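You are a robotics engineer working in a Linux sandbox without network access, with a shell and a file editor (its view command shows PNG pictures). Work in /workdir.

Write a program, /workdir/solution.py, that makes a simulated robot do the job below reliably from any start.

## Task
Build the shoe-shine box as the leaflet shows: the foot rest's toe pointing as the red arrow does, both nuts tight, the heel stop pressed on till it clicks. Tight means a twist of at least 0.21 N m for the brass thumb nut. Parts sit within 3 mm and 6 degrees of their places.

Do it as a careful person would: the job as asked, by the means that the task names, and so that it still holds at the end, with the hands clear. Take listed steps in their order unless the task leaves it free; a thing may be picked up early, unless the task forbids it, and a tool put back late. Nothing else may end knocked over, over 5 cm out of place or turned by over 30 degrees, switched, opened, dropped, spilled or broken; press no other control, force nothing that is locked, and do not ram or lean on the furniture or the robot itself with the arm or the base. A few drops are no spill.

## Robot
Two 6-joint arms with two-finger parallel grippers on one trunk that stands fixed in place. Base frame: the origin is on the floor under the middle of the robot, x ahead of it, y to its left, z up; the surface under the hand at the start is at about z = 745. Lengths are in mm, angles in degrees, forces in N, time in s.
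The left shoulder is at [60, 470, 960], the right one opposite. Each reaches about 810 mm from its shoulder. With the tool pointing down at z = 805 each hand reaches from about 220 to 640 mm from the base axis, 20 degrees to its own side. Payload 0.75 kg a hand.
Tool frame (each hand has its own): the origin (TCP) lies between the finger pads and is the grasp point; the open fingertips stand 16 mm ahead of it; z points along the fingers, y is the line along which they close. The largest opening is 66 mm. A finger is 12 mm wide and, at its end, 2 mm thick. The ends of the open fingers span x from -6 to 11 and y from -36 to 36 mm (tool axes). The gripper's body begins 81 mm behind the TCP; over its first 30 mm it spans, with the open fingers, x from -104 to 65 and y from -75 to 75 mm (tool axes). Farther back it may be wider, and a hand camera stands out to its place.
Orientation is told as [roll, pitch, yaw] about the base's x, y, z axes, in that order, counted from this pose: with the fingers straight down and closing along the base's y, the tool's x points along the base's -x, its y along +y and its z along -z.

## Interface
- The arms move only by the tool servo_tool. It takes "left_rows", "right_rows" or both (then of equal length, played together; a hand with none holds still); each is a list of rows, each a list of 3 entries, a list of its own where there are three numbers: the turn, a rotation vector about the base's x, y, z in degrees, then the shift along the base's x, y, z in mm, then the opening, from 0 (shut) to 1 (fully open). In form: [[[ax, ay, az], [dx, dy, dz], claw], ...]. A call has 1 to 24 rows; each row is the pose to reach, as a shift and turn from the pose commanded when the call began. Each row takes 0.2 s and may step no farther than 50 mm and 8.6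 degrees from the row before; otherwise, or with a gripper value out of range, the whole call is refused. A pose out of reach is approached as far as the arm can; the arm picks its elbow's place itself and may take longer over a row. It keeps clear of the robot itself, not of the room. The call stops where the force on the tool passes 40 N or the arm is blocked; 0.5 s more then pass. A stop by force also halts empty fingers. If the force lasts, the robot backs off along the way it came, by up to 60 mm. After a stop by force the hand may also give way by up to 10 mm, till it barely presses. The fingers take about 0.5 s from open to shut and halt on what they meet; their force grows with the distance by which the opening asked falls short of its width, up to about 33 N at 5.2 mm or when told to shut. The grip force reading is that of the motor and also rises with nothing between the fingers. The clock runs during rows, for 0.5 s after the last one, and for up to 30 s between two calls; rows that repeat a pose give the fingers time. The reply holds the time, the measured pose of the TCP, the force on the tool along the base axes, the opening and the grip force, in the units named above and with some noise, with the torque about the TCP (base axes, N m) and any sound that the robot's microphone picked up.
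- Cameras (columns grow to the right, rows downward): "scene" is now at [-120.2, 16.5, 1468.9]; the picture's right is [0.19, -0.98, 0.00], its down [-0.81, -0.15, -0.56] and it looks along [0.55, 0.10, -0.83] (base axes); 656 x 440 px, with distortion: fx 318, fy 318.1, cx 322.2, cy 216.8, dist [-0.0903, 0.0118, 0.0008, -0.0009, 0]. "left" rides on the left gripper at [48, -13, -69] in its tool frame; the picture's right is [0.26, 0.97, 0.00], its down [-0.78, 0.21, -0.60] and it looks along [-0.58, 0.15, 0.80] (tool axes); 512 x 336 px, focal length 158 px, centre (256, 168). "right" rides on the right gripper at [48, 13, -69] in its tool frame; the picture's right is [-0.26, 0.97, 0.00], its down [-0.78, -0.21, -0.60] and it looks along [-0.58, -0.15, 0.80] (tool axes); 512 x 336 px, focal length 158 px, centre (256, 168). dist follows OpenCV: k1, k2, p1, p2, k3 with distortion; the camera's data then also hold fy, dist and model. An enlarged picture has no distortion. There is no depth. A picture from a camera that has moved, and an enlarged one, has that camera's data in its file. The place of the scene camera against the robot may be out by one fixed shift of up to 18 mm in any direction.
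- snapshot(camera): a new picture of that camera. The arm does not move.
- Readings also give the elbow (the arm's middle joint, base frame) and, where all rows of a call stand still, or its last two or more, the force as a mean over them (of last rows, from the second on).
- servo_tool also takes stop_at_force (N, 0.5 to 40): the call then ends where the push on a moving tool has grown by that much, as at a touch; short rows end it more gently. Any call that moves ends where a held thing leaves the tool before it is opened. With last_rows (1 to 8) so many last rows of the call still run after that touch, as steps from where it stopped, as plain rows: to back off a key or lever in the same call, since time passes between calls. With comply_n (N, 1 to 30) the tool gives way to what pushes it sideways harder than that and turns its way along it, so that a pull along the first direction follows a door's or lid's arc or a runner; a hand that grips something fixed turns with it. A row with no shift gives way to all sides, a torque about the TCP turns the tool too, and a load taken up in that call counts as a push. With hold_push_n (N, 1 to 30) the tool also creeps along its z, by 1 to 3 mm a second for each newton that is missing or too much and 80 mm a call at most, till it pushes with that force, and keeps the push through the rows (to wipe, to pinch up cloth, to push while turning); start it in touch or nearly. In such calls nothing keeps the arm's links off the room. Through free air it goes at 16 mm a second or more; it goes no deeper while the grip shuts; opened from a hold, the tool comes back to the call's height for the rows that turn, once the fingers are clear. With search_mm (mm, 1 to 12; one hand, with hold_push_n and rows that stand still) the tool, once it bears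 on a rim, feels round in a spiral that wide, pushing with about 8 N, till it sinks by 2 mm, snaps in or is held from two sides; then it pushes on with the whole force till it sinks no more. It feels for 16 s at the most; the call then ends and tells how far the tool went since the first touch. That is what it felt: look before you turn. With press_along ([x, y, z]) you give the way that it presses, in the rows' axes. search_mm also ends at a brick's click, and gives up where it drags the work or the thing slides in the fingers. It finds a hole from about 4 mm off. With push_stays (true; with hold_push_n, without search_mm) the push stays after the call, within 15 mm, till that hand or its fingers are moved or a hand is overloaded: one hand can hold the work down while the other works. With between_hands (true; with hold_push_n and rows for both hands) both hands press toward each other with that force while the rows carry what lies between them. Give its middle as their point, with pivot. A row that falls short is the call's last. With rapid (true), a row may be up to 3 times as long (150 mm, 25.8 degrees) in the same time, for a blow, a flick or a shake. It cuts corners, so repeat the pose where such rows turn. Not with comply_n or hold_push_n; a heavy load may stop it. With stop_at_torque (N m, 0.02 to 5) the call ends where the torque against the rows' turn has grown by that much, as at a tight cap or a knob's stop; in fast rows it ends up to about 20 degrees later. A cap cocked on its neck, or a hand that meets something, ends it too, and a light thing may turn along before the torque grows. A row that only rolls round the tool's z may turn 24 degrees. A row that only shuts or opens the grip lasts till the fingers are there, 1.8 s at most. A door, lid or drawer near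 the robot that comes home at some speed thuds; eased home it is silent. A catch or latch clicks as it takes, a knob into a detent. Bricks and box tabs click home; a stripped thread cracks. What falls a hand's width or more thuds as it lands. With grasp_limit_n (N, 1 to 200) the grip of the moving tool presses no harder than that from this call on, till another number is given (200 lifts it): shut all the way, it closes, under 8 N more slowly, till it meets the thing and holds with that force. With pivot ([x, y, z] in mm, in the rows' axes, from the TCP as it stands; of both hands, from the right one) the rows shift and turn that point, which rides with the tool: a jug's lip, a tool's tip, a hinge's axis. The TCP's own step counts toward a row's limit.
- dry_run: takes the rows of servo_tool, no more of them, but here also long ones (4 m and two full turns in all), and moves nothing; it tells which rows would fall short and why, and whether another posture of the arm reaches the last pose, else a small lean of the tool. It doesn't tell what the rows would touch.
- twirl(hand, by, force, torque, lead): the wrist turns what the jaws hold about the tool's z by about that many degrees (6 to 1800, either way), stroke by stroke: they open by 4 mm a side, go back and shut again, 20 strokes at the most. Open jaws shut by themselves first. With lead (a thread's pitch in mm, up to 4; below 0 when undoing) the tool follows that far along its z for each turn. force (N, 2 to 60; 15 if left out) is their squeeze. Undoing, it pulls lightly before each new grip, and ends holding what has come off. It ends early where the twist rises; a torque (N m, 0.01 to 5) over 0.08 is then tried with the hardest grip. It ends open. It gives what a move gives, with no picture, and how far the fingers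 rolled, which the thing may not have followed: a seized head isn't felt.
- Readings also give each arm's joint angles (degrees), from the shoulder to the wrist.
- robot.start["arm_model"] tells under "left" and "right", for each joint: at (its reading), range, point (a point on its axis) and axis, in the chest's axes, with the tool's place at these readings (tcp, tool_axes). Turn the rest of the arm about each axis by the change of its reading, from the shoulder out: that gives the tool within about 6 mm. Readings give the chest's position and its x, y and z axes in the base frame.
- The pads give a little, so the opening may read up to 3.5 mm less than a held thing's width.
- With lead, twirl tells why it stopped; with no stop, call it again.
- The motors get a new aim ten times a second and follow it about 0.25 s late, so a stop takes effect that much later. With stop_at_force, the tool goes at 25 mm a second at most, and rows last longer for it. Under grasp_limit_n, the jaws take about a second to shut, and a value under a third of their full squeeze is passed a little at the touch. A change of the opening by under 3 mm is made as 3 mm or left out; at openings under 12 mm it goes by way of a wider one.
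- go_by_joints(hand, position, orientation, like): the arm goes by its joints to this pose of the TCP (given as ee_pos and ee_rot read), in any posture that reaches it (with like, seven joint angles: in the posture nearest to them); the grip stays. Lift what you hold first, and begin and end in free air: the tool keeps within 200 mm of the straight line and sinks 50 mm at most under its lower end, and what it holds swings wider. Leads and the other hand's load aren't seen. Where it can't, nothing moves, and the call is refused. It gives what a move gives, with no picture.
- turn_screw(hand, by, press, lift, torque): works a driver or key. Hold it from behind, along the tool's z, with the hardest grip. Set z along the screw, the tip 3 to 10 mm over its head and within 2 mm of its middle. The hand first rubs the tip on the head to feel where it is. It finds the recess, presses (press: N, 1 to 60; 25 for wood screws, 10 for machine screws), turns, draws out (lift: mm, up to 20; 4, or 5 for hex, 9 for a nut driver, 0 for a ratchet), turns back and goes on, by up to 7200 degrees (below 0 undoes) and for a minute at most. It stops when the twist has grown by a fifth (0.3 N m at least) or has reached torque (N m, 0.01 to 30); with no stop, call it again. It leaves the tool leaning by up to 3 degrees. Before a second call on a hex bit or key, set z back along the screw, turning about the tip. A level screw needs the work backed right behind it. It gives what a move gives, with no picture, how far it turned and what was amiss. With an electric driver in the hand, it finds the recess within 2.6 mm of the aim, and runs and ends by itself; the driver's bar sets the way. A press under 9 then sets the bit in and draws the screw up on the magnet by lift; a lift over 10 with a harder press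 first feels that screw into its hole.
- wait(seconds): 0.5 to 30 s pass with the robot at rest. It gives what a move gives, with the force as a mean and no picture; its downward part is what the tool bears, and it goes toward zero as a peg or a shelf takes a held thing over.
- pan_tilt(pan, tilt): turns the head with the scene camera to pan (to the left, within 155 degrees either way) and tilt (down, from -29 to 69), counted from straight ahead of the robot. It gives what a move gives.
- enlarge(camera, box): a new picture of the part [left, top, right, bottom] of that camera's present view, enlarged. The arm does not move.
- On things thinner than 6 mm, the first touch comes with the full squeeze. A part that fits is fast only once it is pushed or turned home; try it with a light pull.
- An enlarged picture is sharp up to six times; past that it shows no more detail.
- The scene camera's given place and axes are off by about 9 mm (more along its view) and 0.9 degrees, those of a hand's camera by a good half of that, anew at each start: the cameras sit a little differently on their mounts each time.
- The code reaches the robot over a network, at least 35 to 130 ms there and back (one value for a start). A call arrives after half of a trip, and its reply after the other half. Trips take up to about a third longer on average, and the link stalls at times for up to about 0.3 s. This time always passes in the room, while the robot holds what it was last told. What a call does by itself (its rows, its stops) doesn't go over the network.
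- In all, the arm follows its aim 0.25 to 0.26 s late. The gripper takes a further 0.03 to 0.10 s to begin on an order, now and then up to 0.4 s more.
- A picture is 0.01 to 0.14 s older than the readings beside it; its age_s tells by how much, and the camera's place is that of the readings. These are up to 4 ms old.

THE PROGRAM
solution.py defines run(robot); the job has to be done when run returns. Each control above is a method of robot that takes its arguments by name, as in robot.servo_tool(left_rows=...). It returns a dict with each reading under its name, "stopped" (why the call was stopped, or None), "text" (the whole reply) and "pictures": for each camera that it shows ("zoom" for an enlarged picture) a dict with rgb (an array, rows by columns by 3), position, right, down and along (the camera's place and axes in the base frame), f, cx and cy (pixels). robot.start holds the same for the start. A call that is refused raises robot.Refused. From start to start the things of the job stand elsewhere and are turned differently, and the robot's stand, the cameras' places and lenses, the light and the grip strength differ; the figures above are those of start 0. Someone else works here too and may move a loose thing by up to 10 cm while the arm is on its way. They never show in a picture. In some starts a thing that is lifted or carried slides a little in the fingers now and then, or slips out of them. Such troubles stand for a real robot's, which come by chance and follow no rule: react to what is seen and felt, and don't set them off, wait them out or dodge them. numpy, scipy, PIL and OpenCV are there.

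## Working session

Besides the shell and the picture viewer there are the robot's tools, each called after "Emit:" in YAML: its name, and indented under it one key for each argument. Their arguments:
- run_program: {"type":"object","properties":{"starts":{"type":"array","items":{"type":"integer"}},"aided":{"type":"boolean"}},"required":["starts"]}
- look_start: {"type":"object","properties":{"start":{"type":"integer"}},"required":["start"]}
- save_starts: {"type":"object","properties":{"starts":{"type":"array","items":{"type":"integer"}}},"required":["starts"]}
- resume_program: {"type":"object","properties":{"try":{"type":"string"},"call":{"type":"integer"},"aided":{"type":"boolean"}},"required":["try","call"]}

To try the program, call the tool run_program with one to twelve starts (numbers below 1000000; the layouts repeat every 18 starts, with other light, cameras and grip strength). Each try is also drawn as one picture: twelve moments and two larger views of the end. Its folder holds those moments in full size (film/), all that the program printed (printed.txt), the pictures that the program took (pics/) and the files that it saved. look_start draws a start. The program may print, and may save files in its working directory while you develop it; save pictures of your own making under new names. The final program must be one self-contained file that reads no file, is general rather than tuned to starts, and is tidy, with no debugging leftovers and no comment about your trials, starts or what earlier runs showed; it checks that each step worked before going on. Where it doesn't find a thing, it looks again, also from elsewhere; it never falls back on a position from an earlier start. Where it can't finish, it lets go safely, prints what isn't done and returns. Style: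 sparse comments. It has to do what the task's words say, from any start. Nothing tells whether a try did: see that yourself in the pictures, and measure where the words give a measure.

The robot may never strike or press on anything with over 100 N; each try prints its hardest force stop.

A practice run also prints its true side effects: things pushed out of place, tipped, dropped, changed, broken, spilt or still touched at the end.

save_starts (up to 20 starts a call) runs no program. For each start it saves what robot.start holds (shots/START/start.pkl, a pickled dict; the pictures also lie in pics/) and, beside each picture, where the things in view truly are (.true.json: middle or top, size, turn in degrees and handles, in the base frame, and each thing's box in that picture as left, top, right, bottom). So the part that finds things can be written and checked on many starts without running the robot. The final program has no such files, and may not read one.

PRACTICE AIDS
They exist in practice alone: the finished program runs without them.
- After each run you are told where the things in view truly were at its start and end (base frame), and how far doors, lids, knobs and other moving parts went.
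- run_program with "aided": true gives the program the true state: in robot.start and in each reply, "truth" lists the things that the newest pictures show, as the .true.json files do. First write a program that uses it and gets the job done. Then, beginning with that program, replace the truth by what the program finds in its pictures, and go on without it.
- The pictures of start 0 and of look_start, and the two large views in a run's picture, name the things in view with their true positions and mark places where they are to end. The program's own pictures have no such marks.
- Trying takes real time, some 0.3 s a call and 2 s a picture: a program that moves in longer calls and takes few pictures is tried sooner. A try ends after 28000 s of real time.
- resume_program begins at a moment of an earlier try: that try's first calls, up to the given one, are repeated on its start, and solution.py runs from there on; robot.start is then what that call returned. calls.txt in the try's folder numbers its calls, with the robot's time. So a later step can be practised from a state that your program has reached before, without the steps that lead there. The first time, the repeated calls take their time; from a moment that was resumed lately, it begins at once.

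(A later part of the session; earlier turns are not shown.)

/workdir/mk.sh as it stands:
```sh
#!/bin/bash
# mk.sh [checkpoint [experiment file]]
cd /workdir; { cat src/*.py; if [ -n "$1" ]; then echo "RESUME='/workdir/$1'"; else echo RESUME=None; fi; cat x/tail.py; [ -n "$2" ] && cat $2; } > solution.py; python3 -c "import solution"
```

```bash
cd /workdir && cat src/i_job.py x/tail.py
```

```text
# ---------------------------------------------------------------- the job

SITES = {side: flat(302, 110 * side, TABLE_Z, np.pi / 2) for side in SIGNS}


class Job(Shop):

    def __init__(self, robot):
        super().__init__(robot)
        self.steps, self.site = leaflet_steps(), None

    def open_steps(self, kind=None):
        """What is left of the leaflet's first unfinished step, or of the step for this kind."""
        groups = ([step for step in group if step.part is None and kind in (None, step.kind)] for group in self.steps)
        return next((group for group in groups if group), [])

    def staging(self, thing, moves, keep_off=()):
        steps = self.open_steps(thing.kind)
        site = SITES[steps[0].side] @ HALF_TURNS[int(yaw_of(self.floor.world) < 0)]
        floor = self.floor.world if self.site == steps[0].side else site
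        keep_off = list(keep_off) + [M for side, M in SITES.items() if side < (self.site or 2)]
        return staged_move(self.arms, moves, thing, floor, steps, self.present(), self.table, keep_off)

    def shift(self, thing, move):
        """Makes a planned move: to a place in the box or to a spot on the table."""
        if move.arm.held or self.approach(move.arm, thing, move.grasp):
            if not move.arm.held:
                self.pick(move.arm, thing, move.grasp)
            if isinstance(move.target, tuple):
                self.insert(move.arm, *move.target)
            else:
                self.put(move.arm, move.target)

    def bring_floor(self, worker):
        if stretch(worker, self.floor.world) > 550:
            plan = floor_move(self.arms, worker, self.floor, self.present())
            if plan is None:
                raise Setback("the box can't be brought within reach")
            legs, in_way = plan
            for thing in in_way:
                move = self.staging(thing, picks(self.arms, thing, self.present()), [M for poses, _ in legs for M in poses[::2]])
                if move:
                    return self.shift(thing, move)
            for poses, holds in legs:
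                self.carry(poses, holds)
            if in_way:
                self.resurvey()
        self.site = worker.side

    def place_one(self, steps):
        """Fits the handiest part, or first brings it to a better place."""
        things, floor, fitted = self.present(), self.floor.world, [step.part for group in self.steps for step in group]
        parts = [t for t in things if t.kind == steps[0].kind and t not in fitted]
        if not parts:
            raise Setback("a %s is not to be found" % steps[0].kind)
        parts = [t for t in parts if t.parent is self.floor] or parts
        options = {t: picks(self.arms, t, things) for t in parts}
        direct = [(m, t) for t in parts for m in [direct_move(options[t], t, floor, steps, things)] if m]
        move, thing = min(direct, key=lambda o: o[0].cost, default=(None, None))
        if steps[0].kind not in WALLS and (move is None or move.cost > 1.5):
            for t in [thing] if move else sorted(parts, key=lambda t: options[t][0].cost if options[t] else np.inf):
                staged = self.staging(t, options[t])
                if staged and (move is None or staged.cost + 0.3 < move.cost):
                    return self.shift(t, staged)
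        if move:
            return self.shift(thing, move)
        for thing in parts:
            stroke = rake_move(self.arms, thing, things)
            if stroke:
                return self.rake(thing, stroke)
        raise Setback("a %s can't be taken" % steps[0].kind)

    def go_on_with(self, arm):
        """Plans anew for a part that is still in the hand."""
        thing = arm.held
        moves = [Move(0, arm, arm.grasp._replace(pose=inv(thing.local), cost=0), None)]
        steps = self.open_steps()
        move = thing.kind == steps[0].kind and self.site == steps[0].side and direct_move(moves, thing, self.floor.world, steps, self.present())
        if thing.kind not in WALLS and (not move or arm.tries > 1):
            move = self.staging(thing, moves)
        if not move:
            raise Setback("there is no place for the %s" % thing.kind)
        arm.tries += 1
        self.shift(thing, move)

    def advance(self):
        steps = self.open_steps()
        for arm in self.arms:
            if arm.held:
                return self.go_on_with(arm)
        if self.site != steps[0].side:
            return self.bring_floor(self.arms[steps[0].side < 0])
        self.place_one(steps)

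    def build(self):
        if not self.things:
            self.prepare()
        setbacks, trouble = 0, False
        for _ in range(120):
            if not self.open_steps() or setbacks > 6:
                break
            try:
                if trouble:
                    self.recover()
                    trouble = False
                self.checkpoint()
                self.advance()
            except Setback as setback:
                print("Setback:", setback)
                setbacks, trouble = setbacks + 1, True


def run(robot):
    Job(robot).build()


# ======== DEV TAIL
import os, pickle, time, traceback, sys
np.set_printoptions(precision=2, suppress=True, linewidth=200)
DUMP = True
_U6 = np.array([1, 1, 1, DEG, DEG, DEG])
_S = {'n': 0, 'img': 0, 'depth': 0, 'shop': None, 'quiet': 0, 't': 0}
def log(*a):
    with open('log.txt', 'a') as f: print('%4d' % _S['n'], ' ' * _S['depth'], *a, file=f)
def p6(M): return '[%s]' % ' '.join('%.1f' % v for v in untwist(M) / _U6)
def pf(M): return '(%.1f %.1f %.1f y%.1f t%.1f)' % (*M[:3, 3], yaw_of(M) / DEG, acos(abs(M[2, 2])) / DEG)
class _Robot:
    def __init__(s, r): s.r, s.start, s.Refused = r, r.start, r.Refused
    def __getattr__(s, k):
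        f = getattr(s.r, k)
        def g(*a, **kw):
            _S['n'] += 1
            rep = f(*a, **kw)
            with open('replies.txt', 'a') as o: print(_S['n'], k, {x: y for x, y in kw.items() if 'rows' not in x}, rep.get('text'), file=o)
            if rep.get('stopped'): log('STOPPED', k, rep['stopped'])
            for line in (rep.get('text') or '').split('\n'):
                if any(w in line.lower() for w in ('sound', 'heard', 'click', 'thud')): log('SOUND', line[:150])
            _S['t'] = rep.get('time', _S['t'])
            return rep
        return g
def _draw(v, es):
    o = (255 * (np.clip(v.rgb[:, :, ::-1], 0, 255) / 255) ** .7).astype('u1').copy()
    for e in es:
        if e.view is v and e.count:
            for u, k in zip(e.uv, (e.weight * np.exp(-.5 * (e.offset / 1.3) ** 2)).max(1)):
                cv2.circle(o, tuple(np.round(u * 16).astype(int)), 6, (0, 255, 0) if k > .3 else (0, 0, 255), -1, cv2.LINE_8, 4)
    return o
_fit = fit
def fit(pairs, free, things=(), reach=None, rounds=(6, 4)):
    before = {f: f.local for f in free}
    if DUMP and not _S['quiet'] and len(free) > 1:
        os.makedirs('dump', exist_ok=True); _P(open('dump/%03d.pkl' % (_S['img'] + 1), 'wb')).dump((pairs, free, list(things), reach))
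    es, cov = _fit(pairs, free, things, reach, rounds)
    if not _S['quiet']:
        _S['img'] += 1; os.makedirs('ov', exist_ok=True)
        views = list(dict.fromkeys(v for v, _ in pairs))
        for k, v in enumerate(views): cv2.imwrite('ov/%03d_%d.jpg' % (_S['img'], k), _draw(v, es), [1, 88])
        sh = {}
        for e in es: sh.setdefault(e.thing, []).append(e)
        log('fit#%d' % _S['img'], ' '.join('%s:%.2f/%d' % ((t.kind or 'x')[:4], sum(e.support() for e in x) / max(sum(e.count for e in x), 1), sum(e.count for e in x)) for t, x in list(sh.items()) if sum(e.count for e in x) > 30),
            '|', ' '.join('%s%s' % ((f.kind or 'T')[:4], p6(inv(before[f]) @ f.local)) for f in list(free)[:3]))
    return es, cov
def _hush(f):
    def g(*a, **k):
        _S['quiet'] += 1
        try: return f(*a, **k)
        finally: _S['quiet'] -= 1
    return g
locate = _hush(locate)
def _short(x):
    if isinstance(x, Arm): return x.name[0].upper()
    if isinstance(x, Frame): return '%s%s' % (x.kind, pf(x.world))
    if isinstance(x, Grasp): return 'g' + pf(x.pose)
    if isinstance(x, Step): return x.kind
    if isinstance(x, np.ndarray) and x.shape == (4, 4): return pf(x)
    if isinstance(x, (bool, np.bool_, str, int, type(None))): return str(x)
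    if isinstance(x, float): return '%.2f' % x
    return '.'
def _wrap(cls, name):
    f = getattr(cls, name)
    def g(self, *a, **k):
        log(name, *map(_short, a), 't%.0f c%.0f' % (_S['t'], time.process_time())); _S['depth'] += 1
        try:
            r = f(self, *a, **k)
            if isinstance(r, (bool, np.bool_, float)): log('->', _short(r))
            return r
        finally: _S['depth'] -= 1
    setattr(cls, name, g)
for _n in 'calibrate_mounts first_survey calibrate_joints inspect approach pick put insert verify carry bring_floor let_go thread_in seat tighten press_heel recover search resurvey rake go_on_with park'.split():
    if hasattr(Job, _n): _wrap(Job, _n)
_print = print
def print(*a, **k):
    _print(*a, **k)
    if 'file' not in k: log('PRINT', *a)
_straight = Rig.straight
def _straight2(self, arm, M, *a, **k):
    _straight(self, arm, M, *a, **k)
    W = arm.tool.world; P = np.eye(4) if arm.held is None else arm.held.local
    log('  mv', 'miss', (W @ P)[:3, 3] - (M @ P)[:3, 3], rotvec(W[:3, :3] @ M[:3, :3].T) / DEG, 'F', arm.force, 'w', arm.width)
Rig.straight = _straight2
_send = Rig.send
def _send2(self, aims, **k):
    d = {a.name: dict(n=_S['n'] + 1, aim0=a.aim.copy(), r0=a.reading.copy(), track=np.array(t), slack=a.slack.copy(), play=a.play.copy(), off=a.offsets.copy(), held=a.held and a.held.kind, opening=a.opening, k=k) for a, t in aims.items()}
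    try: _send(self, aims, **k)
    finally:
        for a in aims: d[a.name].update(r1=a.reading.copy(), F=a.force, w=a.width)
        with open('moves.pkl', 'ab') as f: pickle.dump(d, f)
Rig.send = _send2
_align = Shop.align
def _align2(self, arm, goal, *a, **k):
    r = _align(self, arm, goal, *a, **k); log('  off', p6(inv(goal) @ inv(self.floor.world) @ arm.held.world)); return r
Shop.align = _align2
_verify = Job.verify
def _verify2(self, arm, thing, step, M):
    sight = self.sight
    def spy(*a, **k):
        r = sight(*a, **k); log('  PLACED', thing.kind, p6(inv(M) @ thing.local), '%.2f' % r[thing]); return r
    self.sight = spy
    try: _verify(self, arm, thing, step, M)
    finally: del self.sight
    if step.part is None: log('  NOT ACCEPTED')
Job.verify = _verify2
class _P(pickle.Pickler):
    def persistent_id(s, o):
        if isinstance(o, Model): return ('m', ([k for k, m in {**MODELS, 'BODY': BODY, 'LINK': LINK, 'PLATE': BASE_PLATE.model}.items() if m is o] or [round(2 * o.solids[1][:, 1].min())])[0])
        if isinstance(o, np.ndarray) and o.ndim == 3 and o.size > 1e5: return ('i', cv2.imencode('.jpg', o.round().astype('u1'), [1, 98, cv2.IMWRITE_JPEG_SAMPLING_FACTOR, cv2.IMWRITE_JPEG_SAMPLING_FACTOR_444])[1].tobytes())
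        if o is EYE: return ('c', 'EYE')
        if isinstance(o, _Robot): return ('r', 0)
        if isinstance(o, type) and globals().get(o.__name__) is o and o.__name__ in ('View', 'Frame', 'Arm', 'Job', 'Grasp', 'Step', 'Move', 'Gate'): return ('c', o.__name__)
    def reducer_override(s, o):
        if type(o) in (View, Frame, Arm, Job, Step): return object.__new__, (type(o),), o.__dict__
        if type(o) in (Grasp, Gate, Move): return type(o), tuple(o)
        return NotImplemented
def load_state(path, robot=None):
    u = pickle.Unpickler(open(path, 'rb'))
    class U(pickle.Unpickler):
        def persistent_load(s, i): return cv2.imdecode(np.frombuffer(i[1], 'u1'), 1).astype('f4') if i[0] == 'i' else ({**MODELS, 'BODY': BODY, 'LINK': LINK, 'PLATE': BASE_PLATE.model}.get(i[1]) or blind_fingers(i[1])) if i[0] == 'm' else robot if i[0] == 'r' else globals()[i[1]]
    return U(open(path, 'rb')).load()
def _checkpoint(self, extra=None):
    os.makedirs('ck', exist_ok=True); rep = self.reply; self.reply = {k: v for k, v in rep.items() if k != 'pictures'}
    _P(open('ck/%d.pkl' % _S['n'], 'wb')).dump((self, _S['n'], extra or _S.get('extra'))); self.reply = rep; log('CK')
Shop.checkpoint = _checkpoint
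def run(robot):
    r = _Robot(robot); _S['t'] = 0
    try:
        if RESUME:
            shop, _S['n'], extra = load_state(RESUME, r)
            if 'left_ee_pos' in robot.start: shop.take(robot.start)
            _S['shop'] = shop
            if 'experiment' in globals(): return experiment(shop, extra)
        else: shop = _S['shop'] = Job(r)
        shop.build()
    except Exception as e:
        log(traceback.format_exc()); print('EXC', repr(e))
    _print('placed', sum(s.part is not None for g in _S['shop'].steps for s in g), 'of 18')
    log('END t%.0f c%.0f' % (_S['t'], time.process_time()))
```

```bash
cd /workdir && ./mk.sh
```

```text
(no output)
```

Emit:
run_program:
  starts: [0,2,4,14]

```text
start 0: the program ran to its end; ended at 637 s after 450 calls; force stops 0; side effects: sb end0 is still touched; picture: runs/017_start0/film.png
truly, at the start (base frame, mm): shine box floor middle [450.0, 6.0, 817.0], turned 5.0 degrees; grooved corner post middle [634.0, 198.0, 800.0], turned -123.0 degrees; grooved corner post middle [731.0, 453.0, 800.0], turned -158.0 degrees; grooved corner post middle [424.0, 205.0, 800.0], turned -22.0 degrees; grooved corner post middle [529.0, 477.0, 806.0], turned 8.0 degrees; notched side wall middle [451.0, 390.0, 778.0], turned -90.0 degrees; tall end wall middle [545.0, 390.0, 792.0], turned -90.0 degrees; notched side wall middle [498.0, 390.0, 778.0], turned -90.0 degrees; tall end wall middle [592.0, 390.0, 792.0], turned -90.0 degrees; eared divider middle [404.0, 390.0, 778.0], turned -90.0 degrees; cross rail middle [637.0, -339.0, 752.0], turned 96.0 degrees; turned pillar middle [390.0, -298.0, 767.0], turned -83.0 degrees; cross rail middle [513.0, -398.0, 752.0], turned -87.0 degrees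; turned pillar middle [475.0, -336.0, 767.0], turned 180.0 degrees; long bridge bar middle [463.0, -159.0, 757.0], turned -3.0 degrees; sole-shaped foot rest middle [708.0, -248.0, 756.0], turned -175.0 degrees
truly, at the end (base frame, mm): shine box floor middle [305.0, 112.0, 817.0], turned 95.0 degrees; grooved corner post middle [250.0, -6.0, 807.0], turned -174.0 degrees; grooved corner post middle [228.0, 217.0, 807.0], turned 95.0 degrees; grooved corner post middle [381.0, 7.0, 807.0], turned -84.0 degrees; grooved corner post middle [360.0, 230.0, 807.0], turned 5.0 degrees; notched side wall middle [231.0, 104.0, 793.0], turned -84.0 degrees; tall end wall middle [175.0, 662.0, 1063.0], turned 58.0 degrees; notched side wall middle [378.0, 119.0, 793.0], turned -85.0 degrees; tall end wall middle [592.0, 390.0, 792.0], turned -90.0 degrees; eared divider middle [404.0, 390.0, 778.0], turned -90.0 degrees; cross rail middle [637.0, -339.0, 752.0], turned 96.0 degrees; turned pillar middle [390.0, -298.0, 767.0], turned -83.0 degrees; cross rail middle [513.0, -398.0, 752.0], turned -87.0 degrees; turned pillar middle [475.0, -336.0, 767.0], turned 180.0 degrees; long bridge bar middle [463.0, -159.0, 757.0], turned -3.0 degrees; sole-shaped foot rest middle [708.0, -248.0, 756.0], turned -175.0 degrees
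Setback: the end wall doesn't go in
Setback: there is no place for the end wall
Setback: there is no place for the end wall
Setback: there is no place for the end wall
Setback: there is no place for the end wall
Setback: there is no place for the end wall
Setback: there is no place for the end wall
placed 6 of 18

start 2: the program ran to its end; ended at 694 s after 425 calls; force stops 0; side effects: none; picture: runs/017_start2/film.png
truly, at the start (base frame, mm): shine box floor middle [569.0, 17.0, 817.0], turned -93.0 degrees; grooved corner post middle [814.0, 335.0, 800.0], turned -29.0 degrees; grooved corner post middle [718.0, 329.0, 800.0], turned -56.0 degrees; grooved corner post middle [629.0, 197.0, 800.0], turned -177.0 degrees; grooved corner post middle [619.0, 558.0, 800.0], turned 140.0 degrees; notched side wall middle [450.0, 352.0, 778.0], turned -90.0 degrees; tall end wall middle [544.0, 352.0, 792.0], turned -90.0 degrees; notched side wall middle [497.0, 352.0, 778.0], turned -90.0 degrees; tall end wall middle [591.0, 352.0, 792.0], turned -90.0 degrees; eared divider middle [403.0, 353.0, 778.0], turned -90.0 degrees; cross rail middle [657.0, -341.0, 752.0], turned -85.0 degrees; turned pillar middle [324.0, -264.0, 767.0], turned -57.0 degrees; cross rail middle [661.0, -456.0, 752.0], turned -110.0 degrees; turned pillar middle [493.0, -398.0, 767.0], turned -53.0 degrees; long bridge bar middle [482.0, -184.0, 757.0], turned 0.0 degrees; sole-shaped foot rest middle [584.0, -274.0, 756.0], turned 179.0 degrees
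truly, at the end (base frame, mm): shine box floor middle [320.0, 99.0, 817.0], turned -94.0 degrees; grooved corner post middle [383.0, -18.0, 811.0], turned -94.0 degrees; grooved corner post middle [246.0, -8.0, 807.0], turned 176.0 degrees; grooved corner post middle [402.0, 205.0, 813.0], turned -4.0 degrees; grooved corner post middle [262.0, 215.0, 807.0], turned 86.0 degrees; notched side wall middle [247.0, 104.0, 793.0], turned -94.0 degrees; tall end wall middle [329.0, 217.0, 807.0], turned -4.0 degrees; notched side wall middle [398.0, 92.0, 795.0], turned -95.0 degrees; tall end wall middle [591.0, 352.0, 792.0], turned -90.0 degrees; eared divider middle [403.0, 353.0, 778.0], turned -90.0 degrees; cross rail middle [657.0, -341.0, 752.0], turned -85.0 degrees; turned pillar middle [324.0, -264.0, 767.0], turned -57.0 degrees; cross rail middle [661.0, -456.0, 752.0], turned -110.0 degrees; turned pillar middle [493.0, -398.0, 767.0], turned -53.0 degrees; long bridge bar middle [482.0, -184.0, 757.0], turned 0.0 degrees; sole-shaped foot rest middle [584.0, -274.0, 756.0], turned 179.0 degrees
Setback: a post can't be taken
Setback: the floor is not where it was
Setback: the floor is not where it was
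Setback: the floor is not where it was
Setback: the floor is not where it was
Setback: the floor is not where it was
Setback: the floor is not where it was
placed 6 of 18

start 4: the program ran to its end; ended at 1352 s after 778 calls; force stops 1, the hardest at 43 N; side effects: none; picture: runs/017_start4/film.png
truly, at the start (base frame, mm): shine box floor middle [490.0, 98.0, 817.0], turned -163.0 degrees; grooved corner post middle [798.0, 437.0, 800.0], turned 142.0 degrees; grooved corner post middle [616.0, 491.0, 806.0], turned -146.0 degrees; grooved corner post middle [325.0, 323.0, 800.0], turned 98.0 degrees; grooved corner post middle [631.0, 265.0, 800.0], turned 132.0 degrees; notched side wall middle [492.0, 400.0, 778.0], turned -90.0 degrees; tall end wall middle [586.0, 400.0, 792.0], turned -90.0 degrees; notched side wall middle [539.0, 400.0, 778.0], turned -90.0 degrees; tall end wall middle [633.0, 400.0, 792.0], turned -90.0 degrees; eared divider middle [445.0, 400.0, 778.0], turned -90.0 degrees; cross rail middle [619.0, -297.0, 752.0], turned -89.0 degrees; turned pillar middle [740.0, -457.0, 767.0], turned -129.0 degrees; cross rail middle [610.0, -387.0, 752.0], turned -92.0 degrees; turned pillar middle [499.0, -220.0, 767.0], turned -5.0 degrees; long bridge bar middle [561.0, -112.0, 757.0], turned -179.0 degrees; sole-shaped foot rest middle [668.0, -217.0, 756.0], turned 1.0 degrees
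truly, at the end (base frame, mm): shine box floor middle [293.0, 112.0, 817.0], turned -84.0 degrees; grooved corner post middle [377.0, 11.0, 812.0], turned -83.0 degrees; grooved corner post middle [240.0, -7.0, 807.0], turned -174.0 degrees; grooved corner post middle [215.0, 216.0, 807.0], turned 96.0 degrees; grooved corner post middle [381.0, 280.0, 759.0], turned -124.0 degrees; notched side wall middle [220.0, 105.0, 793.0], turned -84.0 degrees; tall end wall middle [306.0, -6.0, 808.0], turned 7.0 degrees; notched side wall middle [372.0, 124.0, 793.0], turned -85.0 degrees; tall end wall middle [633.0, 400.0, 792.0], turned -90.0 degrees; eared divider middle [445.0, 400.0, 778.0], turned -90.0 degrees; cross rail middle [619.0, -297.0, 752.0], turned -89.0 degrees; turned pillar middle [740.0, -457.0, 767.0], turned -129.0 degrees; cross rail middle [610.0, -387.0, 752.0], turned -92.0 degrees; turned pillar middle [499.0, -220.0, 767.0], turned -5.0 degrees; long bridge bar middle [561.0, -112.0, 757.0], turned -179.0 degrees; sole-shaped foot rest middle [668.0, -217.0, 756.0], turned 1.0 degrees
Setback: the left arm was stopped: stopped in row 12 (left hand): the force on the tool passed its limit at 43 N (the readings are from after the stop); the commanded pose is now the measured one
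Setback: the floor is not where it was
Setback: the rack is not where it was
Setback: the rack is not where it was
Setback: the rack is not where it was
Setback: the fingers missed the end wall
Setback: the floor is not where it was
placed 6 of 18

start 14: the program ran to its end; ended at 484 s after 306 calls; force stops 0; side effects: none; picture: runs/017_start14/film.png
truly, at the start (base frame, mm): shine box floor middle [502.0, 54.0, 817.0], turned -90.0 degrees; grooved corner post middle [569.0, 465.0, 806.0], turned -9.0 degrees; grooved corner post middle [777.0, 249.0, 800.0], turned -51.0 degrees; grooved corner post middle [475.0, 224.0, 772.0], turned 90.0 degrees; grooved corner post middle [750.0, 306.0, 800.0], turned -117.0 degrees; notched side wall middle [400.0, 403.0, 778.0], turned -105.0 degrees; tall end wall middle [491.0, 379.0, 792.0], turned -105.0 degrees; notched side wall middle [445.0, 391.0, 778.0], turned -105.0 degrees; tall end wall middle [536.0, 367.0, 792.0], turned -105.0 degrees; eared divider middle [354.0, 415.0, 778.0], turned -105.0 degrees; cross rail middle [667.0, -400.0, 752.0], turned 92.0 degrees; turned pillar middle [392.0, -411.0, 767.0], turned -157.0 degrees; cross rail middle [630.0, -481.0, 752.0], turned -84.0 degrees; turned pillar middle [507.0, -436.0, 767.0], turned -12.0 degrees; long bridge bar middle [557.0, -168.0, 757.0], turned -6.0 degrees; sole-shaped foot rest middle [607.0, -253.0, 756.0], turned -2.0 degrees
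truly, at the end (base frame, mm): shine box floor middle [292.0, 115.0, 817.0], turned -90.0 degrees; grooved corner post middle [358.0, 4.0, 807.0], turned -90.0 degrees; grooved corner post middle [778.0, 250.0, 800.0], turned -51.0 degrees; grooved corner post middle [226.0, 3.0, 807.0], turned -179.0 degrees; grooved corner post middle [225.0, 227.0, 807.0], turned 90.0 degrees; notched side wall middle [400.0, 403.0, 778.0], turned -105.0 degrees; tall end wall middle [491.0, 379.0, 792.0], turned -105.0 degrees; notched side wall middle [445.0, 391.0, 778.0], turned -105.0 degrees; tall end wall middle [536.0, 367.0, 792.0], turned -105.0 degrees; eared divider middle [354.0, 415.0, 778.0], turned -105.0 degrees; cross rail middle [667.0, -400.0, 752.0], turned 92.0 degrees; turned pillar middle [392.0, -411.0, 767.0], turned -157.0 degrees; cross rail middle [630.0, -481.0, 752.0], turned -84.0 degrees; turned pillar middle [507.0, -436.0, 767.0], turned -12.0 degrees; long bridge bar middle [557.0, -168.0, 757.0], turned -6.0 degrees; sole-shaped foot rest middle [607.0, -253.0, 756.0], turned -2.0 degrees
Setback: the post is not where it was
Setback: the post is not where it was
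Setback: the fingers missed the post
Setback: a post can't be taken
Setback: a post can't be taken
Setback: a post can't be taken
Setback: a post can't be taken
placed 3 of 18
```

```bash
cd /workdir; grep -v "fit#" runs/017_start0/log.txt | cut -c1-170 | sed -n '1,400p' | grep -n -v "mv miss" | sed -n '60,220p'
```

```text
70: 145  CK
71: 145  approach L post(635.1 196.8 744.0 y-123.3 t0.0) g(-0.0 -0.3 90.6 y90.0 t20.0) t228 c34
72: 146   inspect L post(635.1 196.8 744.0 y-123.3 t0.0) t230 c34
73: 147    -> True
74: 147   -> True
75: 147  pick L post(635.5 197.6 743.4 y-122.9 t0.2) g(-0.0 -0.3 90.6 y90.0 t20.0) t230 c34
78: 154  insert L post (-112.0 66.0 4.0 y90.0 t0.0) t237 c34
79: 160     off [1.3 -0.3 7.2 0.3 0.2 0.2]
80: 160   CK
81: 160   thread_in L (-112.0 66.0 4.0 y90.0 t0.0) . t244 c35
82: 164      off [-2.8 3.3 0.6 0.7 0.4 0.3]
83: 168      off [-0.0 -0.0 -3.5 0.2 0.1 0.0]
84: 168   seat L (-112.0 66.0 4.0 y90.0 t0.0) t258 c37
86: 172      off [-0.1 0.1 0.7 -0.3 0.1 -0.1]
87: 172   let_go L floor(302.9 107.0 745.0 y90.5 t0.0) t260 c38
88: 175   verify L post(238.1 -6.1 749.7 y-179.6 t0.2) post (-112.0 66.0 4.0 y90.0 t0.0) t265 c38
89: 178      PLACED post [-0.1 0.4 0.7 -0.1 -0.1 -0.4] 0.72
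90: 178  CK
91: 178  approach L post(732.9 451.4 745.0 y24.3 t0.0) g(-9.5 -0.0 86.4 y180.0 t30.0) t265 c39
92: 179   inspect L post(732.9 451.4 745.0 y24.3 t0.0) t271 c39
93: 180    -> False
94: 180   -> False
95: 180  CK
96: 180  approach L post(733.4 451.3 744.5 y-159.0 t0.1) g(2.5 -0.0 90.4 y180.0 t30.0) t271 c39
97: 182   inspect L post(733.4 451.3 744.5 y-159.0 t0.1) t280 c39
98: 183    -> True
99: 183   -> True
100: 183  pick L post(733.4 451.7 743.6 y-157.5 t0.3) g(2.5 -0.0 90.4 y180.0 t30.0) t280 c40
102: 189  insert L post (112.0 66.0 4.0 y0.0 t0.0) t286 c40
103: 195     off [1.6 -0.5 11.7 -0.0 -2.1 -1.2]
104: 195   CK
105: 195   thread_in L (112.0 66.0 4.0 y0.0 t0.0) . t294 c41
106: 199      off [-1.6 -3.9 0.8 -0.4 -1.0 -0.3]
107: 203      off [-2.8 -1.1 0.8 -0.2 -0.9 -0.1]
108: 207      off [0.2 0.1 -4.5 -0.1 -0.6 -0.1]
109: 207   seat L (112.0 66.0 4.0 y0.0 t0.0) t314 c44
111: 211      off [0.2 0.2 0.8 0.3 -1.5 0.0]
112: 211   let_go L floor(302.8 106.5 745.0 y90.5 t0.0) t316 c45
113: 214   verify L post(235.5 218.4 750.0 y90.7 t1.6) post (112.0 66.0 4.0 y0.0 t0.0) t321 c45
114: 217      PLACED post [0.2 0.0 0.3 -0.0 -0.1 -0.1] 0.78
115: 217  CK
116: 217  approach L side wall(451.0 389.1 751.2 y89.6 t0.5) g(-15.0 -0.0 53.0 y0.0 t0.0) t321 c47
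117: 218   inspect L side wall(451.0 389.1 751.2 y89.6 t0.5) t327 c47
118: 219    -> True
119: 219   -> True
120: 219  pick L side wall(452.5 389.9 750.0 y89.4 t0.1) g(-15.0 -0.0 53.0 y0.0 t0.0) t327 c48
123: 226  insert L side wall (0.0 73.5 18.0 y0.0 t0.0) t336 c48
124: 231     off [0.5 0.1 9.2 -1.4 -0.2 -0.5]
125: 231   CK
126: 231   thread_in L (0.0 73.5 18.0 y0.0 t0.0) . t341 c50
127: 236      off [-6.4 -1.0 -3.9 -0.2 2.6 -0.1]
128: 240      off [1.1 -1.2 -3.8 -0.2 0.4 -0.2]
129: 240   seat L (0.0 73.5 18.0 y0.0 t0.0) t358 c53
131: 244      off [1.1 -0.2 1.0 -0.8 -0.0 0.0]
132: 244   let_go L floor(303.6 106.0 745.1 y90.5 t0.1) t364 c54
133: 247   verify L side wall(230.4 106.3 764.1 y90.6 t0.7) side wall (0.0 73.5 18.0 y0.0 t0.0) t369 c54
134: 250      PLACED side wall [-0.4 -1.2 -0.5 -1.4 -0.3 0.4] 0.61
135: 250  CK
136: 250  approach L side wall(499.4 389.5 749.7 y89.5 t0.4) g(-15.0 -0.0 53.0 y0.0 t0.0) t369 c56
137: 251   inspect L side wall(499.4 389.5 749.7 y89.5 t0.4) t376 c56
138: 252    -> True
139: 252   -> True
140: 252  pick L side wall(500.5 389.4 748.2 y89.7 t0.9) g(-15.0 -0.0 53.0 y0.0 t0.0) t376 c56
142: 258  insert L side wall (0.0 -73.5 18.0 y0.0 t0.0) t383 c57
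143: 263     off [-5.4 0.6 8.5 -1.5 0.5 -0.5]
144: 263   CK
145: 263   thread_in L (0.0 -73.5 18.0 y0.0 t0.0) . t387 c58
146: 268      off [0.4 -0.7 -2.6 -0.3 0.6 0.1]
147: 272      off [1.4 -0.0 -2.4 0.4 0.4 -0.2]
148: 276      off [-0.1 -0.4 -4.0 -0.3 0.6 -0.2]
149: 276   seat L (0.0 -73.5 18.0 y0.0 t0.0) t410 c62
151: 280      off [-0.2 -1.4 -0.0 -0.6 -0.3 -0.0]
152: 280   let_go L floor(302.9 106.1 745.1 y90.6 t0.1) t416 c63
153: 283   verify L side wall(377.8 106.6 762.9 y90.6 t0.6) side wall (0.0 -73.5 18.0 y0.0 t0.0) t421 c63
154: 286      PLACED side wall [-0.5 -1.8 -0.2 -1.6 -0.4 0.1] 0.58
155: 286  CK
156: 286  approach L end wall(545.7 388.9 748.1 y89.7 t0.2) g(-20.0 -0.0 81.0 y0.0 t0.0) t421 c67
157: 287   inspect L end wall(545.7 388.9 748.1 y89.7 t0.2) t428 c67
158: 288    -> True
159: 288   -> True
160: 288  pick L end wall(545.9 391.5 747.6 y89.8 t0.4) g(-20.0 -0.0 81.0 y0.0 t0.0) t428 c68
163: 295  insert L end wall (119.5 0.0 18.0 y90.0 t0.0) t436 c68
164: 300     off [-2.3 -9.7 7.8 -1.0 0.7 -0.2]
166: 301   CK
167: 301   thread_in L (119.5 0.0 18.0 y90.0 t0.0) . t444 c70
168: 306      off [1.2 -0.8 -4.4 -0.4 -0.2 0.2]
169: 306   seat L (119.5 0.0 18.0 y90.0 t0.0) t452 c71
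171: 310      off [-2.0 -0.2 3.7 -0.2 -1.2 0.1]
172: 314      off [-2.5 -0.4 3.1 -0.4 -1.7 -0.3]
173: 318      off [-1.7 -0.7 3.7 -0.8 -2.8 0.1]
174: 322      off [-3.4 -0.4 8.0 -0.1 -4.9 -0.0]
175: 326      off [-20.7 1.1 10.8 2.0 3.1 -0.4]
176: 327   let_go L floor(304.7 108.8 745.1 y92.3 t0.1) t487 c79
177: 330   verify L end wall(314.4 231.6 773.1 y-176.7 t1.8) end wall (119.5 0.0 18.0 y90.0 t0.0) t491 c79
178: 333      PLACED end wall [-12.5 0.5 4.9 0.1 -0.2 0.0] 0.27
179: 333     NOT ACCEPTED
180: 333  CK
181: 333  approach L end wall(311.1 230.1 768.0 y-176.7 t0.3) g(-20.0 -0.0 81.0 y0.0 t0.0) t491 c82
182: 334   inspect L end wall(311.1 230.1 768.0 y-176.7 t0.3) t495 c82
183: 335    -> True
184: 335   -> True
185: 335  pick L end wall(308.0 232.6 767.2 y-174.8 t1.5) g(-20.0 -0.0 81.0 y0.0 t0.0) t495 c82
187: 341  insert L end wall (119.5 0.0 18.0 y90.0 t0.0) t502 c82
188: 346     off [1.7 -9.6 9.0 -0.2 1.3 0.5]
190: 347   CK
191: 347   thread_in L (119.5 0.0 18.0 y90.0 t0.0) . t507 c84
192: 352      off [0.0 0.3 -3.9 -0.2 -4.6 -0.1]
193: 356      off [1.4 0.7 -3.4 0.1 -4.3 -0.3]
194: 360      off [4.2 -0.4 -2.6 -0.2 -4.1 -1.0]
195: 364      off [-2.5 0.5 -3.6 0.1 -3.9 -0.4]
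196: 368      off [-2.4 0.3 -3.8 0.3 -3.7 -0.3]
197: 372      off [3.0 0.4 -2.8 0.1 -3.6 -0.2]
198: 376      off [1.3 0.3 -4.0 0.4 -4.6 -0.0]
199: 380      off [1.1 0.3 -3.2 0.3 -4.0 -0.1]
200: 384      off [1.8 -0.0 -4.1 0.3 -5.3 0.2]
201: 388      off [3.6 0.6 -2.7 0.4 -3.6 -0.9]
202: 392      off [0.3 0.6 -3.5 0.1 -4.7 -0.4]
203: 396      off [2.0 0.1 -4.2 0.0 -4.5 -0.5]
204: 400      off [1.7 -0.2 -4.4 -0.2 -4.5 -1.2]
205: 404      off [2.8 -0.5 -3.8 0.4 -5.0 -0.4]
206: 404  PRINT Setback: the end wall doesn't go in
207: 404  recover t606 c104
208: 405   resurvey t609 c104
209: 405    park L t609 c104
210: 407    park R t615 c104
211: 415    search t622 c106
212: 415  CK
213: 415  go_on_with L t622 c106
214: 415  PRINT Setback: there is no place for the end wall
215: 415  recover t622 c106
216: 416   resurvey t625 c106
217: 416    park L t625 c106
218: 416    park R t625 c106
219: 422    search t625 c107
220: 422  CK
221: 422  go_on_with L t625 c107
222: 422  PRINT Setback: there is no place for the end wall
223: 422  recover t625 c107
224: 423   resurvey t628 c107
225: 423    park L t628 c107
226: 423    park R t628 c107
227: 429    search t628 c108
228: 429  CK
229: 429  go_on_with L t628 c108
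230: 429  PRINT Setback: there is no place for the end wall
231: 429  recover t628 c108
232: 430   resurvey t630 c109
233: 430    park L t630 c109
234: 430    park R t630 c109
235: 436    search t630 c110
236: 436  CK
237: 436  go_on_with L t630 c110
238: 436  PRINT Setback: there is no place for the end wall
239: 436  recover t630 c110
240: 437   resurvey t633 c110
241: 437    park L t633 c110
242: 437    park R t633 c110
243: 443    search t633 c111
244: 443  CK
245: 443  go_on_with L t633 c111
246: 443  PRINT Setback: there is no place for the end wall
```

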